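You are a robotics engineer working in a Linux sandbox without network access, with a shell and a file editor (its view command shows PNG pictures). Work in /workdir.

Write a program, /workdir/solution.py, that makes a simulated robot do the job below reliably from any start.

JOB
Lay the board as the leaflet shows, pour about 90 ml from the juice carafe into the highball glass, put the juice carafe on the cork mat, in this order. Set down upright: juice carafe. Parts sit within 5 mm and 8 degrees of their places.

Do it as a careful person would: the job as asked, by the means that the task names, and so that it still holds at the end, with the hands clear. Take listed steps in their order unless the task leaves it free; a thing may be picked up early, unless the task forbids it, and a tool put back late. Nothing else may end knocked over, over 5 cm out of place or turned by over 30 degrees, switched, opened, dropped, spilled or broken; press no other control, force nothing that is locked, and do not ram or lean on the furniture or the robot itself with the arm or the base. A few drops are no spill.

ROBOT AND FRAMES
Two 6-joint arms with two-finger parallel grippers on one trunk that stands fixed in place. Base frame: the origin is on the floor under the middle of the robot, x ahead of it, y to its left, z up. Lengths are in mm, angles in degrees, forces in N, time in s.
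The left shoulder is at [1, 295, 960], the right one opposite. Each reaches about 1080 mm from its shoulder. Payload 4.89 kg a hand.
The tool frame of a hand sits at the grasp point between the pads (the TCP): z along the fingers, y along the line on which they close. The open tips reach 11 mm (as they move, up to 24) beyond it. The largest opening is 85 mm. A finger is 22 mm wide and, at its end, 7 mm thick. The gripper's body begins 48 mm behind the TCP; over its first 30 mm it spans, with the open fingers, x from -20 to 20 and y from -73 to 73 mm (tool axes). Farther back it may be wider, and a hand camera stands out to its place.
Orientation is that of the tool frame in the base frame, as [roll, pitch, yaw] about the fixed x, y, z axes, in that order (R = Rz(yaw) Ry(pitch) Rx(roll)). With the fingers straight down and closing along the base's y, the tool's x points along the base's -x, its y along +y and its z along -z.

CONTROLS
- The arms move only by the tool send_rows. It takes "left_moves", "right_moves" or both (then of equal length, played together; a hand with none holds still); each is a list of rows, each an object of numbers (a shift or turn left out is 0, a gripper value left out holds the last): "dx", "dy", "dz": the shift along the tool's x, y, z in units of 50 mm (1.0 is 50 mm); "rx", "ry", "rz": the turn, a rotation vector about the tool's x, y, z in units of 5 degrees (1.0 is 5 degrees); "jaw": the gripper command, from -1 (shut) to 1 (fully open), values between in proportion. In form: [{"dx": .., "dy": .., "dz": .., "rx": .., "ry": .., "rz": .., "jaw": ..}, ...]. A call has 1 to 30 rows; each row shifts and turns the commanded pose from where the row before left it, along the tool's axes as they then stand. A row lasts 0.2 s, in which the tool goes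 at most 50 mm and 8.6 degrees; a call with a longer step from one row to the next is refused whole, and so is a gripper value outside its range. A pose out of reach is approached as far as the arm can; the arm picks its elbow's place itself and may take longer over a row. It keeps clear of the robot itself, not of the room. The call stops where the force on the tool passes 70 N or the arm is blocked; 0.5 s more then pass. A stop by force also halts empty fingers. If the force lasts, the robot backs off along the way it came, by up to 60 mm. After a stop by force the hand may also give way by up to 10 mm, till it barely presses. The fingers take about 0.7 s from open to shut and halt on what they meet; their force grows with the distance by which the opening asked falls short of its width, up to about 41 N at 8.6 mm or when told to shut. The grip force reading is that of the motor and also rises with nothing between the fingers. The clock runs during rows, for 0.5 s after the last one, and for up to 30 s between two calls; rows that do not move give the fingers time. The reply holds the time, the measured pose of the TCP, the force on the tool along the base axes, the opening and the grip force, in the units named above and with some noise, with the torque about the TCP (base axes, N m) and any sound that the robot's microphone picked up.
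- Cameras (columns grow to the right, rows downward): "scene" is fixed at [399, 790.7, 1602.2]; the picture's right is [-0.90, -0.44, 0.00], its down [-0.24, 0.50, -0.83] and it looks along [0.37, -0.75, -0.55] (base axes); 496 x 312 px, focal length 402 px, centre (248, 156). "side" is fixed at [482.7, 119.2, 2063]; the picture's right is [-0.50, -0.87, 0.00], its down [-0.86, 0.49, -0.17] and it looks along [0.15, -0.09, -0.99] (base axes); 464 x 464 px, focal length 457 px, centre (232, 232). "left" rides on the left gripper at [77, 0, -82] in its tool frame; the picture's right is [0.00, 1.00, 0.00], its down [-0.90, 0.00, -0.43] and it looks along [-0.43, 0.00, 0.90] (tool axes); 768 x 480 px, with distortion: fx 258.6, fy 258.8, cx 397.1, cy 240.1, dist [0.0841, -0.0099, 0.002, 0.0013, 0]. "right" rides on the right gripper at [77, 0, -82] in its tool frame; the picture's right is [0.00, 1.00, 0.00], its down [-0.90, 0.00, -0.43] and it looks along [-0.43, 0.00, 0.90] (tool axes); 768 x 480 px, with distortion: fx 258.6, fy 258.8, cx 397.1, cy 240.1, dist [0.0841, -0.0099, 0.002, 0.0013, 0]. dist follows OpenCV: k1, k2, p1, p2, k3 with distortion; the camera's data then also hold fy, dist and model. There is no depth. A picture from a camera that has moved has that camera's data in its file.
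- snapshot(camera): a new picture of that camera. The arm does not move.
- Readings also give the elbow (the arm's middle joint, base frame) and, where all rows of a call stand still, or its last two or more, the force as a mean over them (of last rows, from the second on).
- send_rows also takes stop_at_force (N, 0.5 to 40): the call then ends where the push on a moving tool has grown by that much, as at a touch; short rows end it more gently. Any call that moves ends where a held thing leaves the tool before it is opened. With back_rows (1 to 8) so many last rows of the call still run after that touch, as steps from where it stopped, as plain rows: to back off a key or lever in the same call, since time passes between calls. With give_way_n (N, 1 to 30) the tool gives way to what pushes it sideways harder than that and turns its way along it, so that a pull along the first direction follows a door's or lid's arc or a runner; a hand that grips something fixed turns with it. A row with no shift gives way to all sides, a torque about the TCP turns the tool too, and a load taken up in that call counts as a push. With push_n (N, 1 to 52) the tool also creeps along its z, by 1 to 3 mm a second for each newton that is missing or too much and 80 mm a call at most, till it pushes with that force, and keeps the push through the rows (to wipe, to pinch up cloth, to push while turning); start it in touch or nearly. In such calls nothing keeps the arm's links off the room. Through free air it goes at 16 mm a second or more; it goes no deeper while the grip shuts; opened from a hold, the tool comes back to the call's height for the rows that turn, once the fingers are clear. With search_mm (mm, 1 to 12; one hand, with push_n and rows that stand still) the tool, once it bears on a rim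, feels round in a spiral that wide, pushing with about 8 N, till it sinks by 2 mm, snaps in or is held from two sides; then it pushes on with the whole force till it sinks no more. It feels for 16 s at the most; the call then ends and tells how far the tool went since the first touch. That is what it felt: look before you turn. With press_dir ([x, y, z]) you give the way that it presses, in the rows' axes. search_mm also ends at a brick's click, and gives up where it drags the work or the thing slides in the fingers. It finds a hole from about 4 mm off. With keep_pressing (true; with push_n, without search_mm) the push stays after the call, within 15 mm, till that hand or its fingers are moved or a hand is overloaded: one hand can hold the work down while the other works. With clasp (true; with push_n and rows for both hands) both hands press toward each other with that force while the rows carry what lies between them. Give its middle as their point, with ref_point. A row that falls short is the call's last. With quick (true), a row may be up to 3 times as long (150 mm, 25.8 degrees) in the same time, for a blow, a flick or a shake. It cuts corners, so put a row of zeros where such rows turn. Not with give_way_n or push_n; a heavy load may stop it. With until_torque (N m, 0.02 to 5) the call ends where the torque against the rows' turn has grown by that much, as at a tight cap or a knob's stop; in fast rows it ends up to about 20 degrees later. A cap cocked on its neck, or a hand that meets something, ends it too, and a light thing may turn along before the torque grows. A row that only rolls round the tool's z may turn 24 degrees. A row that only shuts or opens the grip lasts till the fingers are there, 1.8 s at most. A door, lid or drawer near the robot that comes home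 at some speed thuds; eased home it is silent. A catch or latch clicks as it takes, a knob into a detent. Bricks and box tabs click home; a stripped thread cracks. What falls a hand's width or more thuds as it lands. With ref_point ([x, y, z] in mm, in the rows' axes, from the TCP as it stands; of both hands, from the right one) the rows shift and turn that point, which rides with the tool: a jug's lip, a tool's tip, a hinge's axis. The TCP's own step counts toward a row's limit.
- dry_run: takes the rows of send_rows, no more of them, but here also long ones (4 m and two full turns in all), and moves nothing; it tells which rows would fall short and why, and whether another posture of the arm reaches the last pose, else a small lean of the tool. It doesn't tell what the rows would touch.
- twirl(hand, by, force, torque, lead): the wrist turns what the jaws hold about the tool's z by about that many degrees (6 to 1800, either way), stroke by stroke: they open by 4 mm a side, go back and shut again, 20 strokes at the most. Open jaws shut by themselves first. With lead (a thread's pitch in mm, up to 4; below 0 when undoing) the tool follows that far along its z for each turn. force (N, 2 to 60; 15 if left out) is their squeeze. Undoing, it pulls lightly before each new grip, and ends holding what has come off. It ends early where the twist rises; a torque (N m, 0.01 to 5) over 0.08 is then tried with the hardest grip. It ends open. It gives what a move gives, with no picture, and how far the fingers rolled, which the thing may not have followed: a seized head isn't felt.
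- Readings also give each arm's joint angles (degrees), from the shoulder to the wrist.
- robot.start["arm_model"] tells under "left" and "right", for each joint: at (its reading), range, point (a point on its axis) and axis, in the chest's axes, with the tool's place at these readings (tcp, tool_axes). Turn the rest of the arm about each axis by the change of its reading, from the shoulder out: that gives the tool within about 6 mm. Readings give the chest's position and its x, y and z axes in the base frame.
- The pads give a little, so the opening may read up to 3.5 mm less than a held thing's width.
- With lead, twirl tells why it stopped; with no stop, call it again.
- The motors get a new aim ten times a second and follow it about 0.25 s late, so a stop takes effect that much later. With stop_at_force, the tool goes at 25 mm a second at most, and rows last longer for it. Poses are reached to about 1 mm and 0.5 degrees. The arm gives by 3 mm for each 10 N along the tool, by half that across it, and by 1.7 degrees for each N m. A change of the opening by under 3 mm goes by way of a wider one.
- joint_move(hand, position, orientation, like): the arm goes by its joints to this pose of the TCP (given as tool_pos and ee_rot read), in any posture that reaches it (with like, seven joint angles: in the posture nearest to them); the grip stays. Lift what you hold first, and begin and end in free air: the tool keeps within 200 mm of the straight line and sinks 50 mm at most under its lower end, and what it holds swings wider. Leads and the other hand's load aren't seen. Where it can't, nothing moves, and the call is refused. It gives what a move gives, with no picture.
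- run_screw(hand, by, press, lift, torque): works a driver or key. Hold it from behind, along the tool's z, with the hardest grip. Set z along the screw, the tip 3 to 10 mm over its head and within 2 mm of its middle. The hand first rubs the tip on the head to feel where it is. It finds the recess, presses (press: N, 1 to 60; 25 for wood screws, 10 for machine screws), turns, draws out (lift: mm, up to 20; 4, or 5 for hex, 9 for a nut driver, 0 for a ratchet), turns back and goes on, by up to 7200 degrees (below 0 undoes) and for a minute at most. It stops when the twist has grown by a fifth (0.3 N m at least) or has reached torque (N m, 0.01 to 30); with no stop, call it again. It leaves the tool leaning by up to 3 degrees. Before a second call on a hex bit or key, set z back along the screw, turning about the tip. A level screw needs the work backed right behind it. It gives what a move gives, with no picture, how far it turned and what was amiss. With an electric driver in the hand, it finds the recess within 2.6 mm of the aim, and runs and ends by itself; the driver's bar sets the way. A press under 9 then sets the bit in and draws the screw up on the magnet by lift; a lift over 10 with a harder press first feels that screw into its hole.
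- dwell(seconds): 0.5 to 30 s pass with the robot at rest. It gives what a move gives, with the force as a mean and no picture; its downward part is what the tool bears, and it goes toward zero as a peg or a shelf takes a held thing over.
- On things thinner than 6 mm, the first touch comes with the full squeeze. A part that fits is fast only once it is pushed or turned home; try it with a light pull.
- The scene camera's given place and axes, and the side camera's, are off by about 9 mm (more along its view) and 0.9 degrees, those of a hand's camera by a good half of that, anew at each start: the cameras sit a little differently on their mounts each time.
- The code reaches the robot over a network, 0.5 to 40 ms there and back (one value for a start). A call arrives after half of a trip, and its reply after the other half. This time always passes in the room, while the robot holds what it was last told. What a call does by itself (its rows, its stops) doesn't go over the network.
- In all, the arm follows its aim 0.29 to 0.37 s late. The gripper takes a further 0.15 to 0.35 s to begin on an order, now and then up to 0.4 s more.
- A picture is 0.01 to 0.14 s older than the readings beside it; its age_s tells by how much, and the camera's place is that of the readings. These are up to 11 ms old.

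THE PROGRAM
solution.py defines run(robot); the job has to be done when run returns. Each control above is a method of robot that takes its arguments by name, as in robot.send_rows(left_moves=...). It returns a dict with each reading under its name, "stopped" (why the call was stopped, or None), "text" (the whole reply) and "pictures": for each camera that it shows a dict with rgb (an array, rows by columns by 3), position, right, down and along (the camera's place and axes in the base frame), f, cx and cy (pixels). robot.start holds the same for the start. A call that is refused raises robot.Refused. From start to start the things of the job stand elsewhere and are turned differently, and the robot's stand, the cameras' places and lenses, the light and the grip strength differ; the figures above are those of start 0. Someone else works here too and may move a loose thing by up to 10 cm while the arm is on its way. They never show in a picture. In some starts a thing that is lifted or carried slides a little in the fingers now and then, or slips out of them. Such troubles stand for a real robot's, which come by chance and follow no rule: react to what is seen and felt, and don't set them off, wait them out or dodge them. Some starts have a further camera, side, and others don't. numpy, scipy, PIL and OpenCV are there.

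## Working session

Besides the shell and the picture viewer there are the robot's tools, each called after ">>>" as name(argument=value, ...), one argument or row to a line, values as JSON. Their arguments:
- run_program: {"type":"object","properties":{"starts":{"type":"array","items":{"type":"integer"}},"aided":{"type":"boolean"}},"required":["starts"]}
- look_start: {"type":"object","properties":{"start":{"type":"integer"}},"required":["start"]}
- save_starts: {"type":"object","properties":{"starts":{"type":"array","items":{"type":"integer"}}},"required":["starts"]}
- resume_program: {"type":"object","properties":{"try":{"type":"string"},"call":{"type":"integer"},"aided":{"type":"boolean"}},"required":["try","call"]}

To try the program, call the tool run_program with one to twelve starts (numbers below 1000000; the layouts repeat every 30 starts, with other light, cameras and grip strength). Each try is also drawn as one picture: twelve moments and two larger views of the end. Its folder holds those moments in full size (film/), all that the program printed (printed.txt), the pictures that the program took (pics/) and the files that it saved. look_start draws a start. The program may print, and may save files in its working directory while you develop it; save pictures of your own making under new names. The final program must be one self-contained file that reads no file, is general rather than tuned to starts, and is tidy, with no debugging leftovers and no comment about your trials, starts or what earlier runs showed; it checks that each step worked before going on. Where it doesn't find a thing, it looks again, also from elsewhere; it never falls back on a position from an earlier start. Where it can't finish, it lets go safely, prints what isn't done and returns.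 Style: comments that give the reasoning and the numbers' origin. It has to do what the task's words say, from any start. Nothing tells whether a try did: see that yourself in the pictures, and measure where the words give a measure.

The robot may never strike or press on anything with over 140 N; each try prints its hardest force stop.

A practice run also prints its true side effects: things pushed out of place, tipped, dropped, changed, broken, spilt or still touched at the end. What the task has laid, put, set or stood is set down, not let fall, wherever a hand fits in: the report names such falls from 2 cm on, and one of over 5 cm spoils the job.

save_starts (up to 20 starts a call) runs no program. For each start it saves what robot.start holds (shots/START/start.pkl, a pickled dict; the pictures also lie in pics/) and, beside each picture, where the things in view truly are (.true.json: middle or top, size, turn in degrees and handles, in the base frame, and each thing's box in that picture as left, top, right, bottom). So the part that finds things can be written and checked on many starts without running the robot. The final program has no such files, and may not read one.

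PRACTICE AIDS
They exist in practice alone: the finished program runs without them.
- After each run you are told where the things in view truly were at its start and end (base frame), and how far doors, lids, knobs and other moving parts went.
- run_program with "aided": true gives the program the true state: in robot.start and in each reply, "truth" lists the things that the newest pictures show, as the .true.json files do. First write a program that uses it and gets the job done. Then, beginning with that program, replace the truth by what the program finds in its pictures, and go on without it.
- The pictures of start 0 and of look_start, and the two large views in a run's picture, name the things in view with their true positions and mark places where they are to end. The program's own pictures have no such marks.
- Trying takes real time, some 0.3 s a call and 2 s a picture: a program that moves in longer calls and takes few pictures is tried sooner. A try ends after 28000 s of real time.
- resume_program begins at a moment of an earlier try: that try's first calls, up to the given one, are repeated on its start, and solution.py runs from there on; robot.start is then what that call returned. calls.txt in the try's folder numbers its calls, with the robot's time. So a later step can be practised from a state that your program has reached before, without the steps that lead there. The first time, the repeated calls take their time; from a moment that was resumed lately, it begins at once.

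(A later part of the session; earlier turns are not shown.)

```bash
cd /workdir; cat dev/parts/6_eyes* dev/parts/7_planning*
```

```text
# ---------------------------------------------------------------- looking

# Yaw of the tool, its lean away from the camera's side, and its height over the counter. Turns,
# leans and heights must all differ to pin down a camera; the lowest clears the carafe by 75 mm.
SURVEY = ((0, 12, 300), (80, -10, 260), (160, 0, 235), (30, 20, 235), (-70, 10, 280), (0, 0, 260))

# The least score that counts as a sighting, in the order of search: what is found hides what
# stands behind it from the searches that follow. Bare marble and look-alikes score less.
LEAST_SCORE = {"leaflet": 0.4, "carafe": 0.42, "glass": 0.37, "tumbler": 0.3, "board": 0.5, "pan": 0.35,
               "mat": 0.55, "ramekin": 0.48, "cup": 0.22, "wedge": 0.34, "straw": 0.36, "rest": 0.45,
               "cube": 0.18}
# The same for one close picture of a thing at the place where it should be.
CLOSE_SCORE = {"carafe": 0.22, "glass": 0.25, "board": 0.34, "mat": 0.5, "ramekin": 0.5, "cup": 0.35,
               "wedge": 0.46, "straw": 0.46, "cube": 0.16}
BYSTANDERS = ("leaflet", "tumbler", "pan", "cup", "rest")       # the job can do without these


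def surroundings(thing):
    """Points of the counter around a thing, out to beyond the 100 mm that it may be moved."""
    return np.vstack([ring(radius, COUNTER, 12, thing.pose[:2, 3]) for radius in (50, 130)])


class Eyes:
    """Takes the pictures and keeps the room's things up to date."""

    def __init__(self, room):
        self.room, self.arms = room, room.arms
        pictures = self.arms.read["pictures"]
        self.cameras = {name: Camera(picture, self.arms.pose(name) if name in HANDS else None)
                        for name, picture in pictures.items()}
        self.calibrated, self.expected = False, {"cube": CUBES}
        views = [View(self.cameras[name], pictures[name]) for name in pictures]
        area = work_area(views)
        room.mind_edge(*front_edge(views, area.mean(0)))
        self.area = area[np.min([length(area - base) for base in self.arms.base.values()], 0) < REACH]

    def snap(self, hand):
        """A picture from the hand, once it has come to rest."""
        self.arms.rest(hand, 1)
        picture = self.arms.robot.snapshot(camera=hand)["pictures"][hand]
        return View(self.cameras[hand], picture, self.arms.pose(hand), self.arms.opening(hand),
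                    self.room.held[hand])

    def sight(self, hand, poses, points):
        """How well each point would show from each pose of the hand: 0 if not, 1 from 300 mm."""
        camera, load = self.cameras[hand], self.room.held[hand]
        eyes = poses @ camera.on_tool @ camera.mount()
        away = points - eyes[:, None, :3, 3]
        free = cv2.erode(camera.past_fingers(self.arms.opening(hand)), disc(12))
        shown = sample(free, camera.pixels(away @ eyes[:, :3, :3]))
        if load:
            shown *= [~Thing(load.kind, pose @ load.in_hand).hides(points, eye[:3, 3])
                      for pose, eye in zip(poses, eyes)]
        return shown * np.minimum(300 * -away[..., 2] / length(away) ** 2, 1.0) ** 2

    def sweep(self, area, turned=0.0):
        """Pictures that together show all of the area several times."""
        views, unseen = [], np.exp(-(length(area - area.mean(0)) / 450) ** 2)   # most in the middle
        spots = level_grid(area.min(0)[:2] - 100, area.max(0)[:2] + 100, COUNTER, 50.0).reshape(-1, 3)
        for hand in HANDS:
            self.room.park(other(hand))
            self.arms.jaws(hand, WIDE_OPEN)
            # Each arm sees to its own side, and stays short of the leaflet's top edge.
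            ours, theirs = [length(area - self.arms.base[h]) for h in (hand, other(hand))]
            share = np.clip(1 + (theirs - ours) / 300, 0.1, 1.0)
            near = spots[(length(spots - self.arms.base[hand]) < 760) & (spots[:, 0] > 250)]
            for yaw, lean, height in SURVEY:
                attitude = turn("z", turned + yaw * (1 if hand == "left" else -1)) @ leaning((lean, 0), 0)
                poses = np.array([shift(*spot + height * UP) @ attitude for spot in near])
                poses = poses[(self.room.crowding(hand, poses, WIDE_OPEN) < 0.2)
                              & (self.room.gap_between_arms(hand, poses) > 80)]
                if len(poses):
                    sights = self.sight(hand, poses, area)
                    best = (sights @ (unseen * share)).argmax()
                    unseen *= 1 - 0.9 * sights[best]
                    self.room.go(hand, poses[best])
                    views.append(self.snap(hand))
        return views

    def missing(self):
        return [kind for kind in LEAST_SCORE if len(self.room.all(kind)) < self.expected.get(kind, 1)]

    def take_stock(self, area, views):
        """Forget what the views plainly show to be gone from the area, and find what is missing."""
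        for thing in self.room.besides(None):
            if length(area[:, :2] - thing.pose[:2, 3]).min() < 50:
                close = [view for view in views if length(view.eye() - thing.pose[:3, 3]) < 400]
                sighting = fit(thing.kind, thing.pose, close, self.room.besides(thing), (0.8,))
                if sighting.seen > 0.8 and sighting.score < 0.6 * LEAST_SCORE[thing.kind]:
                    self.room.things.remove(thing)
        for kind in self.missing():
            for sighting in find(kind, area, views, self.room.besides(None)):
                new = all(apart(sighting.pose, twin.pose) > CUBE - 3 for twin in self.room.all(kind))
                if new and sighting.score > LEAST_SCORE[kind] and kind in self.missing():
                    self.room.things.append(Thing(kind, sighting.pose))

    def note_bare_marble(self, views):
        """How far each point of the area is from the counter's edge or anything dark on it."""
        plane = level_grid(self.area.min(0)[:2], self.area.max(0)[:2], COUNTER, 10.0)
        seen, marble = cv2.split(sum(view.at(np.dstack([view.free, view.marble]), plane) for view in views))
        bare = np.pad(np.uint8(blur(marble / (seen + 0.1), 0.8) > 0.5), 1)
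        cells = np.round((self.area - plane[0, 0])[:, :2] / 10).astype(int) + 1
        self.room.bare = self.area, 10 * cv2.distanceTransform(bare, cv2.DIST_L2, 5)[tuple(cells.T)]

    def look_for_faint_ice(self, views):
        """Far off or in a lamp's glare ice hardly shows, so its likeliest places get a closer look."""
        hints = find("cube", self.area, views, self.room.besides(None)) if "cube" in self.missing() else []
        for _ in range(4):
            if hints and "cube" in self.missing():
                with suppress(Failed):
                    self.review(Thing("cube", hints[0].pose))
                hints = [hint for hint in hints if apart(hint.pose, hints[0].pose) > 60]

    def survey(self):
        """Calibrate the hand cameras and find everything; look from more sides if need be."""
        views = []
        for turned in (0.0, 40.0, -40.0):
            views += self.sweep(self.area, turned)
            if not self.calibrated:
                for camera in {view.camera for view in views}:
                    camera.balance([view.rgb for view in views if view.camera is camera])
                self.calibrated = calibrate(views, self.area) < 0.5
            if self.calibrated:
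                self.take_stock(self.area, views)
                self.note_bare_marble(views)
                self.look_for_faint_ice(views)
                if not self.missing():
                    break
        self.expected.update({kind: 0 for kind in self.missing() if kind in BYSTANDERS})
        if self.missing():
            raise Lost(f"the {self.missing()[0]} was not found")

    def look_round(self, hand, points, count):
        """Close pictures of the points, each from a new side."""
        room, load, middle = self.room, self.room.held[hand], points.mean(0)
        on_tool = self.cameras[hand].on_tool
        if load:
            attitudes = [leaning(*lean_and_yaw(self.arms.aim[hand]))]
        else:
            attitudes = [leaning((lean, 0), 0) for lean in (0, 25)]
        spread = length(points - middle).max()
        # The middle of the points on a ray through the picture's free upper half.
        rays = np.array([(0, -0.15, 1), (0, -0.45, 0.9), (-0.6, -0.25, 0.75), (0.6, -0.25, 0.75)])
        ahead = apply(on_tool, np.vstack([(170 + spread) * rays, (250 + spread) * rays]))
        poses = np.array([placed(*middle, yaw) @ attitude @ shift(*-point)
                          for attitude, yaw, point in product(attitudes, range(0, 360, 30), ahead)])
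        poses = poses[room.crowding(hand, poses, self.arms.opening(hand), load) < 0.1]
        eyes = (poses @ on_tool)[:, :3, 3]
        worth = self.sight(hand, poses, points).mean(1) if len(poses) else np.zeros(0)
        for thing in room.besides(None):
            if thing.distance(middle) > 35:
                worth *= [1 - thing.hides(points, eye).mean() for eye in eyes]
        sides = (eyes - middle) / length(eyes - middle)[:, None]
        worth *= np.minimum(length(sides - UP) / 0.4, 1)    # from straight above, heights and ice do not show
        views = []
        while len(views) < count and worth.max(initial=0) > 0.02:
            way = np.array([steps_between(self.arms.aim[hand], pose, QUICK) for pose in poses])
            best = (worth / (30 + way)).argmax()
            if room.route(hand, self.arms.aim[hand], poses[best], self.arms.opening(hand), load):
                room.go(hand, poses[best])
                views.append(self.snap(hand))
                worth *= np.minimum(length(sides - sides[best]) / 0.6, 1)
            worth[best] = 0
        return views

    def sees(self, thing, views):
        """Whether the thing shows where it should be, and nowhere near there clearly better."""
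        kind, others = thing.kind, self.room.besides(thing)
        score = fit(kind, thing.pose, views, others, (0.4,)).score
        rivals = [fit(kind, thing.pose, views, others), *find(kind, surroundings(thing), views, others)]
        if score < max(CLOSE_SCORE[kind], best_first(rivals)[0].score - 0.07):
            return False
        # One picture is no better than the many before it, so it corrects the pose only a little.
        thing.pose = fit(kind, thing.pose, views, others, (0.2,)).pose
        return True

    def review(self, thing, hand=None):
        """Take stock around a thing from three sides, with the nearer hand if none is named."""
        hand = hand or min(HANDS, key=lambda hand: length(self.arms.base[hand] - thing.pose[:3, 3]))
        self.room.park(other(hand))
        area, top = surroundings(thing), thing.surface()[:, 2].max()
        views = self.look_round(hand, area + (top - COUNTER) * UP, 3)
        if not views:
            raise Failed(f"the {hand} camera finds no clear view of the {thing.kind}")
        self.take_stock(area, views)

    def search(self, thing, hand=None):
        """Find a thing anew around where it was."""
        self.room.things.remove(thing)
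        self.review(thing, hand)

    def confirm(self, thing, hand, views):
        """Make sure of a thing in the views. A search that has just found it counts for more."""
        trusted, thing.just_found = thing.just_found, False
        if not (self.sees(thing, views) or trusted):
            self.search(thing, hand)
            for found in self.room.all(thing.kind):
                found.just_found = apart(found.pose, thing.pose) < 3
            raise Failed(f"the {thing.kind} did not show where it had been")

    def sees_load(self, hand, view, pivot):
        """Whether the load shows in the fingers; if so, its pose there is brought up to date."""
        thing, tool = self.room.held[hand], self.arms.pose(hand)
        views, moved = [view.of_load()], in_fingers(thing.kind, tool, pivot)

        def fitted(pose, *steps):
            return fit(thing.kind, pose, views, (), steps, moved, marks_in_hand)

        before, least = tool @ thing.in_hand, 0.22 if thing.kind in WALLS else CLOSE_SCORE[thing.kind]
        slides = (0, -4) if thing.kind == "wedge" else range(0, -30, -5)
        swings = range(-24, 25, 6) if thing.kind == "carafe" else (0,)
        rough = best_first(fitted(moved(before, slip), 1.2) for slip in product(slides, swings))
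        best = best_first(fitted(s.pose, 0.6, 0.25) for s in [Sighting(0, 0, before), *rough[:4]])[0]
        if best.score > max(least, fitted(before, 0.05).score + 0.03):
            slip = between(before, best.pose)
            if thing.kind == "carafe" and length(turn_of(slip)) < 2.6:      # within the fit's own error
                slip = shift(z=slip[2, 3])
            thing.in_hand = thing.in_hand @ slip
        return best.score > least


# ---------------------------------------------------------------- choosing a grip

# width: what the fingers read on the thing; before, squeeze, after: the openings asked on the way
# in, to hold (about 5 N for each mm short) and to let go; height: where the pads take it; below:
# how far under that they may reach; lift: what takes it clear of the board, the pan or a rim.
Hold = namedtuple("Hold", "width before squeeze after height below lift tilts")
HOLDS = {
    "glass": Hold(58.8, 85, 0, 76, 123, 20, 40, (0, -15, 15, -30, 30, -45, 45)),
    "carafe": Hold(57.8, 85, 0, 78, 119, 20, 40, (0, -30, 30, -45, 45)),
    "ramekin": Hold(50.8, 70, 0, 62, 22, 14, 40, (0, -15, 15, -30, 30, -45, 45)),
    "cup": Hold(53.5, 68, 0, 64, 34, 8, 10, (0, -15, 15, -30, 30, -45, 45)),
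    "cube": Hold(27.9, 48, 23, 33, 20, 9, 42, (0, -10, 15, 30, 42, -38, -50, -58)),
    "wedge": Hold(21.9, 38, 16.5, 32, 28.5, 8.5, 40, (0, -15, 15, -30, 30, -40, 40)),
    "lying wedge": Hold(55.0, 66, 52.8, 65, 2.0, 1.5, 55, (0, -12, 12)),
    "straw": Hold(7.6, 22, 3, 16, 0, 6.5, 40, (0, -10, 10, -20, 20)),
    "lying straw": Hold(7.6, 24, 3, 16, 0, 3.2, 40, (0, -8, 8)),
}
SHUT = Hold(0, 0, 0, 0, 0, 0, 0, (0, -18, 18, -35, 35, -50, 50))       # for pushing with the fingertips
STAND_OFF = 70.0                 # from here the camera sees the thing past the fingertips
CAMERA_ON_TOOL = (77.0, 0.0, -82.0)
TIGHT = 2.0                      # a plan that costs more is worth a detour
Grip = namedtuple("Grip", "hold pose cost")     # the tool's pose in the thing's frame
Plan = namedtuple("Plan", "cost hand grip symmetry goal")


def posture(kind, pose):
    """The name of the hold that suits a thing in this pose; there is none for an upturned wedge."""
    if kind == "straw" and abs(pose[2, 3] - COUNTER - STRAW_ON_REST) > 0.5:
        return "lying straw"
    if kind == "wedge" and pose[2, 2] < 0.7:
        return "lying wedge" if pose[2, 2] > -0.7 else "upturned wedge"
    return kind


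def pinch(hold, tilt):
    """The tool over a point that its pads are to take, tilted about the line they close on."""
    off_middle = np.clip(tilt / 8, -4, 4) * (hold.below < 10)      # toward the pads' lower corner
    depth = (hold.below - (PAD_HALF - abs(off_middle)) * sin(abs(tilt))) / cos(tilt)
    return leaning((tilt, 0), 0) @ shift(-off_middle, 0, depth - tip_reach(hold.width))


@lru_cache(maxsize=None)
def grips_of(name):
    hold = HOLDS[name]
    if name.endswith("straw"):  # off its middle, the knuckles pass the glass more easily
        ends = (-52, 52, -76, 76) if name == "lying straw" else ()
        frames = [(shift(x), abs(x) / 100) for x in (0, -14, 14, -28, 28, *ends)]
    elif name == "lying wedge":     # by its two tips; askew only as a last resort, since it may slip
        ways = ((0, 3, 0), (0, 8, 0.6), (-9, 4, 0.7), (9, 4, 0.7), (-18, 5, 3), (18, 5, 3))
        frames = [(turn("x", WEDGE_LYING) @ turn("z", askew) @ placed(askew / 16, y, hold.height, yaw), cost)
                  for askew, y, cost in ways for yaw in (90, -90)]
    elif name == "wedge":       # higher up if the fingertips must keep over the board
        frames = [(shift(z=hold.height + z), z / 4) for z in (0, 4)]
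    elif name == "carafe":      # no pad may lie on the spout
        frames = [(placed(0, 0, hold.height, yaw + back), (yaw / 120) ** 2)
                  for yaw in (0, -20, 20, -40, 40, -56, 56) for back in (0, 180)]
    elif name == "cube":        # off its middle if it stands against something
        frames = [(shift(x, 0, hold.height), abs(x) / 12) for x in (0, -6, 6)]
    else:
        frames = [(shift(z=hold.height), 0)]
    return [Grip(hold, frame @ pinch(hold, tilt), cost + 0.3 * (tilt / max(hold.tilts)) ** 2)
            for frame, cost in frames for tilt in hold.tilts]


def symmetries(name):
    """The turns by which a hold may go round its thing, each with its cost."""
    if name == "straw":
        return [(turn("z", yaw) @ turn("x", roll), 1 - cos(roll))
                for yaw in (0, 180) for roll in range(-36, 37, 6)]
    if name == "cube":          # ice is slippery: the shutting pads turn it square to themselves
        return [(turn("z", yaw + askew), (askew / 32) ** 2)
                for yaw in range(0, 360, 90) for askew in range(-32, 33, 8)]
    step = 360 if name in ("carafe", "lying wedge") else 15 if name in ROUND else 180
    return [(turn("z", yaw), 0.0) for yaw in range(0, 360, step)]


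def backed(pose, distance=STAND_OFF):
    return pose @ shift(z=-distance)


def cheapest(plans, count):
    return sorted(plans, key=lambda plan: plan[0])[:count]


def supports(thing, others):
    return [each for each in others
            if each.kind in ("board", "mat") and ground(thing.surface().mean(0), [each]) > COUNTER]


class Planner:
    """Chooses hand and grip. A destination is a function of both that lists (cost, goal)."""

    def __init__(self, room):
        self.room = room
        self.within_both = np.mean(list(room.arms.base.values()), 0)[:2] + (500, 0)    # arms' easy reach

    def in_and_out(self, hand, tools, opening, lift, near, things):
        """The cost of coming to each tool pose along the fingers, and of rising from it."""
        tools = np.reshape(tools, (-1, 4, 4))
        costs = self.room.crowding(hand, tools, opening, None, near, things)
        fits = costs < np.inf
        passed = ([backed(tools[fits], back) for back in (15, 35, STAND_OFF)]
                  + [raised(tools[fits], part * lift) for part in (0.5, 1)])
        on_way = self.room.crowding(hand, passed, opening, None, near, things)
        costs[fits] = np.maximum(costs[fits], on_way.reshape(len(passed), -1).max(0))
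        return costs

    def reaching(self, hand, thing, pose, tools, hold):
        """The cost of taking the thing from a pose, with the tool at each of these."""
        there, others = Thing(thing.kind, pose), self.room.besides(thing)
        under = supports(there, others)
        costs = self.in_and_out(hand, tools, hold.before, hold.lift, [there, *under], [there, *others])
        # Nothing else may be between the fingers when they shut.
        shut = self.room.crowding(hand, tools, hold.width, None, under, others)
        return np.where(shut < np.inf, costs, np.inf)

    def takes(self, thing, pose):
        """All ways to take the thing from a pose, as plans without a goal."""
        name = posture(thing.kind, pose)
        if name not in HOLDS:
            return []
        ways = list(product(grips_of(name), symmetries(name)))
        tools = [pose @ symmetry @ grip.pose for grip, (symmetry, _) in ways]
        return [Plan(cost + grip.cost + askew, hand, grip, symmetry, None) for hand in HANDS
                for cost, (grip, (symmetry, askew))
                in zip(self.reaching(hand, thing, pose, tools, HOLDS[name]), ways) if cost < np.inf]

    def onto(self, thing, goals, near=()):
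        """The destination that sets the thing down at any one of the goals."""
        def destination(hand, grip):
            costs = self.in_and_out(hand, np.array(goals) @ grip.pose, grip.hold.after, grip.hold.lift,
                                    near, self.room.besides(thing))
            return [(cost, goal) for cost, goal in zip(costs, goals) if cost < np.inf]
        return destination

    def direct(self, thing, pose, destination, known=None):
        """The best plan for one hand to take the thing from this pose to the destination."""
        known, plans, others = {} if known is None else known, [], self.room.besides(thing)
        for plan in self.takes(thing, pose):
            key, yaw = (plan.hand, id(plan.grip)), yaw_of(pose @ plan.symmetry)
            if key not in known:
                known[key] = [(cost, goal, yaw_of(goal)) for cost, goal in destination(plan.hand, plan.grip)]
            options = [(plan.cost + cost + abs(wrapped(there - yaw)) / 900, goal)
                       for cost, goal, there in known[key]]
            plans += [plan._replace(cost=cost, goal=goal) for cost, goal in cheapest(options, 2)]

        def hidden(plan):       # the part of the thing that the camera could not see on the way in
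            eye = apply(backed(pose @ plan.symmetry @ plan.grip.pose), CAMERA_ON_TOOL)
            points = apply(raised(pose, 3), SURFACE[thing.kind])
            return np.any([each.hides(points, eye) for each in others], 0).mean()

        for _, plan in cheapest([(plan.cost + hidden(plan), plan) for plan in cheapest(plans, 40)], 12):
            load, hold = Thing(thing.kind, pose, np.linalg.inv(plan.grip.pose)), plan.grip.hold
            ends = [raised(end @ plan.grip.pose, hold.lift) for end in (pose @ plan.symmetry, plan.goal)]
            if self.room.route(plan.hand, *ends, hold.width, load, others, alone=True):
                return plan
        return None

    def free_spots(self, thing, attitude, toward, count, yaws=range(0, 360, 30)):
        """Poses on bare counter, in roomy spots near a point, where the thing could wait."""
        spots, bare = self.room.bare
        space = np.min([bare] + [each.distance(spots) for each in self.room.besides(thing)], 0)
        space -= min(length(SURFACE[thing.kind][:, :2]).max(), 45)
        worth = np.where(space > 22, np.minimum(space, 70) - length(spots[:, :2] - toward) / 4, -np.inf)
        poses = []
        for _ in range(count):
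            spot = spots[worth.argmax()]
            if worth.max() > -np.inf and ground(spot, self.room.things) == COUNTER:
                poses += [placed(*spot, yaw) @ resting(thing.kind, attitude) for yaw in yaws]
            worth[length(spots - spot) < 110] = -np.inf

        def fits(pose):         # the straw is longer than the spot is wide
            points = apply(pose, SURFACE[thing.kind])
            return (bare[length(points[:, None, :2] - spots[:, :2]).argmin(1)].min() > 20 and
                    min(each.distance(points).min() for each in self.room.besides(thing)) > 15)
        return [pose for pose in poses if fits(pose)]

    def waiting_spots(self, thing, destination):
        """Poses before the robot from which the thing could go on, each with that cost."""
        attitude = turn("z", -yaw_of(thing.pose)) @ spin(turn_of(thing.pose))
        spots = self.free_spots(thing, attitude, self.within_both, 4)
        known, distinct = {}, SYMMETRY.get(thing.kind, 30)
        onward = [(self.direct(thing, spot, destination, known), spot)
                  for spot in spots if (yaw_of(spot) + 1) % 360 < distinct]
        return [(plan.cost, spot) for plan, spot in onward if plan]

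    def halfway(self, thing, spots):
        """The best plan that leaves the thing at one of the waiting spots; its cost is the whole way's."""
        def destination(hand, grip):
            turns = [turn("z", yaw) for yaw in range(0, 360, SYMMETRY.get(thing.kind, 30))]
            goals = [(onward, spot @ each) for onward, spot in spots for each in turns]
            costs = self.in_and_out(hand, [goal @ grip.pose for _, goal in goals], grip.hold.after,
                                    grip.hold.lift, (), self.room.besides(thing))
            return [(cost + onward, goal) for cost, (onward, goal) in zip(costs, goals) if cost < np.inf]
        return self.direct(thing, thing.pose, destination)

    def nudges(self, thing):
        """Ways to push a small thing 40 mm into the open with shut fingers: (cost, hand, from, to).

        An upturned wedge is best pushed across its edge, so that it falls on its side."""
        points, others, options = thing.surface(), self.room.besides(thing), []
        under, upturned = supports(thing, others), posture(thing.kind, thing.pose) == "upturned wedge"
        height = max(points[:, 2].max() - 16, points[:, 2].min() + 2.5)
        tips = np.array([turn("z", yaw) @ pinch(SHUT, tilt)
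                         for yaw, tilt in product(range(0, 360, 45), SHUT.tilts)])
        for heading in range(0, 360, 30):
            frame = placed(*points.mean(0)[:2], height, yaw_of(thing.pose) + heading)
            way, behind = frame[:3, 0], apply(np.linalg.inv(frame), points)[:, 0].min() - 20
            gaps = [min(each.distance(points + far * way).min() for each in others if each not in under)
                    for far in (15, 30, 45)]
            starts, ends = frame @ shift(behind) @ tips, frame @ shift(behind + 50) @ tips
            for hand in HANDS if min(gaps) > 2 else ():
                costs = (self.in_and_out(hand, starts, 0, 0, [thing, *under], [thing, *others])
                         + self.in_and_out(hand, ends, 0, 0, under, others)
                         + 40 / gaps[-1] + 4 * upturned * cos(heading) ** 2)
                options += [(cost, hand, *tools) for cost, *tools in zip(costs, starts, ends) if cost < np.inf]
        return options

    def probes(self, point, vessel):
        """Ways to reach a point inside a vessel with shut fingers: (cost, hand, pose)."""
        tools = [placed(*point, yaw) @ pinch(SHUT, tilt)
                 for yaw, tilt in product(range(0, 360, 30), (0, -12, 12))]
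        costs = {hand: self.in_and_out(hand, tools, 0, 0, [vessel], self.room.things) for hand in HANDS}
        return [(cost, hand, tool) for hand in HANDS for cost, tool in zip(costs[hand], tools) if cost < np.inf]

    def out_of_the_way(self, neighbour, hindrance):
        """The plan that moves a neighbour, unturned, to where it adds least to a cost.

        The cup goes only 38 mm, since it is to stay within 50 mm of its place."""
        here, others, options = neighbour.pose, self.room.besides(neighbour), []
        if neighbour.kind == "cup":
            spots = [shift(*aside) @ here for aside in ring(38, 0, 16)]
        else:
            spots = self.free_spots(neighbour, spin(turn_of(here)), self.within_both, 5, yaws=(0,))
        for spot in spots:
            neighbour.pose = spot
            gap = min(each.distance(neighbour.surface()).min() for each in others)
            if gap > 6:
                options.append((hindrance() + 6 / gap, spot))
        neighbour.pose = here
        plans = []
        for (rest, spot), plan in product(cheapest(options, 4), cheapest(self.takes(neighbour, here), 30)):
            plans += [plan._replace(cost=plan.cost + cost + rest, goal=goal) for cost, goal
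                      in self.onto(neighbour, [spot @ plan.symmetry])(plan.hand, plan.grip)]
        return min(plans, key=lambda plan: plan.cost, default=None)
```

```bash
cd /workdir; cat dev/parts/2_things* dev/parts/5_motion*
```

```text
# ---------------------------------------------------------------- the things' shapes
# A thing's frame sits under its middle, x along its length (the carafe's: toward the spout).
# The straw's sits at its centre, the wedge's on its straight edge with z toward the peel,
# and the leaflet's under its front edge with x pointing to its back.

def ring(radius, z, count=48, centre=(0.0, 0.0)):
    around = np.arange(count) * 360.0 / count
    return np.c_[radius * cos(around) + centre[0], radius * sin(around) + centre[1], z + 0 * around]


def corners(size):
    return np.array(list(product((-0.5, 0.5), (-0.5, 0.5), (0.0, 1.0)))) * size


def block(size, frame=np.eye(4)):
    """A function that gives the distance from a box standing on the frame's origin."""
    into, half = np.linalg.inv(frame @ shift(z=size[2] / 2)), np.array(size) / 2
    return lambda points: length(np.maximum(np.abs(apply(into, points)) - half, 0))


def tube(radius, height, wall=2.0):
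    """A function that gives the distance from an upright tube."""
    return lambda points: np.hypot(
        np.maximum(np.abs(length(points[..., :2]) - radius + wall / 2) - wall / 2, 0),
        np.maximum(points[..., 2] - height, 0))


BLOCKS = {                       # what is made of boxes: the size and the frame of each
    "board": [(BOARD, shift())], "mat": [(MAT, shift())], "cube": [([CUBE] * 3, shift())],
    "rest": [((*REST[:2], 8.0), shift())] + [((12.0, *REST[1:]), shift(x)) for x in (-50, 50)],
    "pan": [((5.0, *PAN[1:]), turn("z", a) @ shift(PAN[0] / 2 - 2.5)) for a in range(0, 360, 90)],
    "leaflet": [((60.0, *LEAFLET), turn("y", LEAFLET_LEAN) @ shift(30.0)),
                ((130.0, LEAFLET[0], 110.0), shift(130.0))],
}
PARTS = {                        # the convex pieces of each thing, as points on their surface
    "wedge": [np.array([(WEDGE[0] / 2 * cos(a), WEDGE[2] * sin(a) * cos(b), WEDGE[2] * sin(a) * sin(b))
                        for a in range(0, 181, 12)
                        for b in np.linspace(WEDGE_LYING, 180 - WEDGE_LYING, 4)])],
    "straw": [np.vstack([ring(STRAW_R, x, 6)[:, ::-1]
                         for x in np.linspace(-0.5, 0.5, 11) * STRAW_LENGTH])],
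    **{kind: [np.vstack([ring(radius, z, 16) for z in np.linspace(0, height, 2 + int(height // 30))])]
       for kind, (radius, height) in ROUND.items()},
    **{kind: [apply(frame, corners(size)) for size, frame in boxes] for kind, boxes in BLOCKS.items()},
}
SURFACE = {kind: np.vstack(parts) for kind, parts in PARTS.items()}
FACES = {kind: [np.unique(ConvexHull(part).equations.round(4), axis=0) for part in parts]
         for kind, parts in PARTS.items()}
SOLIDS = {
    "wedge": [block(WEDGE)],
    "straw": [block((STRAW_LENGTH, 2 * STRAW_R, 2 * STRAW_R), shift(z=-STRAW_R))],
    **{kind: [tube(*size)] for kind, size in ROUND.items()},
    **{kind: [block(*box) for box in boxes] for kind, boxes in BLOCKS.items()},
}


def resting(kind, attitude):
    """The pose at which a thing in this attitude touches level ground at height 0."""
    return raised(attitude, -apply(attitude, SURFACE[kind])[:, 2].min())


class Thing:
    """A thing as last seen; while it is held, in_hand is its pose in the tool frame."""

    def __init__(self, kind, pose, in_hand=None):
        self.kind, self.pose, self.in_hand = kind, pose, in_hand
        self.just_found = False

    def surface(self):
        return apply(self.pose, SURFACE[self.kind])

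    def local(self, points):
        return apply(np.linalg.inv(self.pose), points)

    def distance(self, points):
        return np.min([solid(self.local(points)) for solid in SOLIDS[self.kind]], 0)

    def hides(self, points, eye, beyond=0.0):
        """Whether it is in the line from the eye to each point, or within that much beyond."""
        eye, hidden = self.local(eye), np.zeros(len(points), bool)
        far = length(self.local(points) - eye)
        ways = (self.local(points) - eye) / far[:, None]
        for part, faces in zip(PARTS[self.kind], FACES[self.kind]):
            middle = part.mean(0) - eye
            close = middle @ middle - (ways @ middle) ** 2 < (length(part - part.mean(0)).max() + 4) ** 2
            closing = ways[close] @ faces[:, :3].T + 1e-9
            at = (2.0 - faces[:, :3] @ eye - faces[:, 3]) / closing      # each face, 2 mm farther out
            enters = np.where(closing < 0, at, 0).max(1)
            leaves = np.where(closing > 0, at, np.inf).min(1)
            hidden[close] |= enters < np.minimum(leaves, far[close] + beyond)
        return hidden


# ---------------------------------------------------------------- moving

QUICK, STEADY, GENTLE = (46.0, 8.0), (26.0, 7.0), (12.0, 3.0)      # mm and degrees to a row
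STILL = {"dx": 0.0}


def blend(a, b, parts, upright=False, swing=None):
    """Poses at these parts of the way from a to b, turning about the vertical by swing.

    With upright the tool's lean turns along, so that what it holds is never tipped."""
    (lean_a, yaw_a), (lean_b, yaw_b) = lean_and_yaw(a), lean_and_yaw(b)
    swing = wrapped(yaw_b - yaw_a) if swing is None else swing
    along = 1j * np.radians(swing) * upright
    poses = []
    for part in parts:
        lean = ((1 - part) * complex(*lean_a) * np.exp(part * along)
                + part * complex(*lean_b) * np.exp((part - 1) * along))
        poses.append(shift(*(1 - part) * a[:3, 3] + part * b[:3, 3])
                     @ leaning((lean.real, lean.imag), yaw_a + part * swing))
    return poses


def steps_between(a, b, pace):
    way = between(a, b)
    return max(length(way[:3, 3]) / pace[0], length(turn_of(way)) / pace[1])


def eased(a, b, pace, upright=False):
    """One pose a row from a to b, starting and ending slowly."""
    steps = steps_between(a, b, pace)
    count = int(np.ceil(steps + min(steps, 2.0)))
    speed = np.minimum(np.minimum(np.arange(count), np.arange(count)[::-1]) + 1, 3)
    return blend(a, b, np.cumsum(speed) / max(speed.sum(), 1), upright)


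def other(hand):
    return HANDS[hand == "left"]


class Arms:
    """Moves the hands, and keeps the latest readings and the poses last commanded."""

    def __init__(self, robot):
        self.robot, self.read = robot, robot.start
        self.aim = {hand: self.pose(hand) for hand in HANDS}
        self.base = {hand: np.add(robot.start["chest position"],
                                  robot.start["arm_model"][hand]["point"][0]) for hand in HANDS}

    def pose(self, hand):
        pose = shift(*self.read[hand + "_tool_pos"])
        pose[:3, :3] = Rotation.from_euler("xyz", self.read[hand + "_ee_rot"], True).as_matrix()
        return pose

    def opening(self, hand):
        return self.read[hand + "_width"]

    def send(self, hand, rows, **options):
        self.read = self.robot.send_rows(**{hand + "_moves": rows}, **options)
        if self.read["stopped"]:
            self.aim[hand] = self.pose(hand)
        return self.read["stopped"]

    def follow(self, hand, poses, **options):
        """Go through the poses, one a row. Returns why the arm stopped early, if it did."""
        rows = []
        for pose in poses:
            # A step that is too long for a row is split.
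            count = max(int(np.ceil(steps_between(self.aim[hand], pose, (49.5, 8.5)))), 1)
            for part in blend(self.aim[hand], pose, np.arange(1, count + 1) / count):
                step = between(self.aim[hand], part)
                rows.append(dict(zip(("dx", "dy", "dz", "rx", "ry", "rz"),
                                     np.r_[step[:3, 3] / 50, turn_of(step) / 5].tolist())))
                self.aim[hand] = part
        for first in range(0, len(rows), 30):
            if self.send(hand, rows[first:first + 30], **options):
                return self.read["stopped"]
        # Rows are relative, so the aim is drawn toward the reading lest small errors add up.
        short = steps_between(self.pose(hand), self.aim[hand], (10.0, 4.0)) > 1
        self.aim[hand] = blend(self.aim[hand], self.pose(hand), [1.0 if short else 0.45])[0]
        return "it fell short" if short else None

    def move(self, hand, stations, pace=QUICK, upright=False):
        """Go straight from one station to the next."""
        legs = [eased(a, b, pace, upright) for a, b in zip([self.aim[hand], *stations], stations)]
        while legs:
            poses = legs.pop(0)
            while legs and len(poses) + len(legs[0]) <= 30:     # a call ends at a station
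                poses += legs.pop(0)
            why = self.follow(hand, poses)
            if why:
                raise Failed(f"the {hand} arm stopped on its way: {why}")

    def feel(self, hand, pose, force=3.0, step=1.5):
        """Go slowly toward a pose until something is touched. Returns whether it was."""
        count = int(np.ceil(steps_between(self.aim[hand], pose, (step, 1.0))))
        poses = blend(self.aim[hand], pose, np.arange(1, count + 1) / count)
        return bool(self.follow(hand, poses, stop_at_force=force))

    def rest(self, hand, rows=2):
        self.send(hand, [STILL] * rows)

    def jaws(self, hand, opening):
        if abs(self.opening(hand) - opening) > 1:
            self.send(hand, [{"jaw": float(2 * opening / WIDE_OPEN - 1)}])
        return self.opening(hand)


class Room:
    """What stands where, and how the arms get past it."""

    def __init__(self, arms):
        self.arms, self.things = arms, []
        self.held = dict.fromkeys(HANDS)
        self.bare = None        # points of the counter, and the room on bare marble round each
        self.joint_low = {hand: JOINT_LOW.copy() for hand in HANDS}

    def mind_edge(self, normal, distance):
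        """The shoulders hang lower than the counter, so they may not swing within 8 mm of its edge."""
        radius, inward = SHOULDER_CORNER
        for hand, base in self.arms.base.items():
            gap = distance - base @ normal - 8.0
            if 0 < gap < radius:
                outward = np.arctan2(np.sign(base[1]) * normal[1], normal[0]) - np.arccos(gap / radius)
                self.joint_low[hand][0] = -np.degrees(outward) - inward

    def all(self, kind):
        return [thing for thing in self.things if thing.kind == kind]

    def the(self, kind):
        if not self.all(kind):
            raise Failed(f"the {kind} was not found")
        return self.all(kind)[0]

    def besides(self, thing):
        """The other things that stand about."""
        return [each for each in self.things if each is not thing and each.in_hand is None]

    def balls(self, hand, poses, opening, load=None):
        on_tool = hand_balls(round(opening))
        if load:
            points = apply(load.in_hand, SURFACE[load.kind])
            on_tool = np.vstack([on_tool, np.c_[points, np.zeros(len(points))]])
        return np.concatenate([carried(poses, on_tool), solve_arm(self.arms.base[hand], poses)[1]], 1)

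    def crowding(self, hand, poses, opening, load=None, near=(), things=None):
        """How tight each pose is: 0 in the open, infinite out of reach or in contact.

        The fingers and the load may touch the things named in near, and the counter."""
        poses = np.reshape(poses, (-1, 4, 4))
        joints = solve_arm(self.arms.base[hand], poses)[0]
        slack = np.minimum(joints - self.joint_low[hand], JOINT_HIGH - joints)
        cost = np.where(slack.min(1) > 0, 0.5 * (np.maximum(1 - slack / 18, 0) ** 2).sum(1), np.inf)
        reached = np.flatnonzero(slack.min(1) > 0)
        balls = self.balls(hand, poses[reached], opening, load)
        centres, radii = balls[..., :3], balls[..., 3]
        bulky = radii > 0

        def penalty(gaps, wished):
            tight = np.maximum(1 - gaps / wished, 0).max(1, initial=0)
            return np.where(gaps.min(1, initial=np.inf) > 1.5, 2 * tight ** 2, np.inf)

        cost[reached] += penalty(np.where(bulky, centres[..., 2] - radii - COUNTER, np.inf), 14.0)
        for thing in self.things if things is None else things:
            if thing.in_hand is None:
                surface = thing.surface()
                close = np.all((centres > surface.min(0) - 85) & (centres < surface.max(0) + 85), -1)
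                close &= bulky | (thing not in near)
                gaps = np.full(close.shape, np.inf)
                gaps[close] = thing.distance(centres[close]) - radii[close]
                cost[reached] += penalty(gaps, 10.0 if thing in near else 12.0 + radii / 4)
        return cost

    def gap_between_arms(self, hand, poses, opening=WIDE_OPEN, other_pose=None, other_opening=WIDE_OPEN):
        other_pose = self.arms.aim[other(hand)] if other_pose is None else other_pose
        theirs = self.balls(other(hand), other_pose[None], other_opening)[0]
        theirs = theirs[theirs[:, 3] > 0]
        ours = self.balls(hand, np.reshape(poses, (-1, 4, 4)), opening)
        ours = ours[:, ours[0, :, 3] > 0, None]
        return (length(ours[..., :3] - theirs[:, :3]) - ours[..., 3] - theirs[:, 3]).min((1, 2))

    def route(self, hand, start, goal, opening, load=None, things=None, alone=False):
        """Stations of the shortest way that keeps its distance, or None.

        A way may rise, draw back toward the shoulder, step aside, or turn the long way round.
        A load stays level, and an open vessel rather goes round things than over them."""
        upright, vessel = bool(load), bool(load) and load.kind in ROUND
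        swing = wrapped(lean_and_yaw(goal)[1] - lean_and_yaw(start)[1])
        across = np.cross(UP, goal[:3, 3] - start[:3, 3]) / max(apart(start, goal), 1.0)

        def drawn_up(pose, rise, back):
            inward = (self.arms.base[hand] - pose[:3, 3])[:2]
            top = pose[2, 3] if rise is None else max(start[2, 3], goal[2, 3]) + rise
            return shift(*back * inward / length(inward), top - pose[2, 3]) @ pose

        def detour(rise, back, aside, extra_turn):
            climb = 0.0 if rise is None else 0.05 + rise / (150.0 if vessel else 500.0)
            return climb + back / 600.0 + abs(aside) / 500.0 + 0.2 * extra_turn

        best, least = None, np.inf
        for way in sorted(product((None, 0, 40, 85, 120, 160), (0, 50, 110), (0, -70, 70, -150, 150), (0, 1)),
                          key=lambda way: detour(*way)):
            if detour(*way) >= least:
                break
            rise, back, aside, extra_turn = way
            stations = [start, drawn_up(start, rise, back), drawn_up(goal, rise, back), goal]
            if aside or extra_turn:
                long_way = swing - 360 * extra_turn * np.sign(swing)
                middle = blend(*stations[1:3], [0.5], upright, long_way)[0]
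                stations.insert(2, shift(*aside * across) @ middle)
            if not in_range(solve_arm(self.arms.base[hand], np.array(stations[1:]))[0]).all():
                continue
            poses = np.array([pose for a, b in zip(stations, stations[1:])
                              for pose in eased(a, b, (20.0, 9.0), upright)[1:]] + [goal])
            joints = solve_arm(self.arms.base[hand], poses)[0]
            if in_range(joints).all() and (alone or self.gap_between_arms(hand, poses).min() > 20):
                cost = detour(*way) + self.crowding(hand, poses, opening, load, (), things).sum()
                if cost < least:
                    best, least = stations[1:], cost
        return best

    def go(self, hand, goal):
        arms, load = self.arms, self.held[hand]
        if self.crowding(hand, arms.aim[hand], arms.opening(hand), load)[0] == np.inf:
            arms.feel(hand, raised(arms.aim[hand], 50), 8.0, 4.0)       # out of a tight spot first
        stations = self.route(hand, arms.aim[hand], goal, arms.opening(hand), load)
        if stations is None:
            raise Failed(f"the {hand} arm finds no free way")
        arms.move(hand, stations, STEADY if load else QUICK, upright=bool(load))

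    def park(self, hand):
        """Take the hand back before its own shoulder, high over the counter's edge."""
        base = self.arms.base[hand]
        goal = shift(base[0] + 300, base[1] * 1.1, COUNTER + 330) @ DOWN
        if steps_between(self.arms.aim[hand], goal, QUICK) > 0.5:
            self.go(hand, goal)
```

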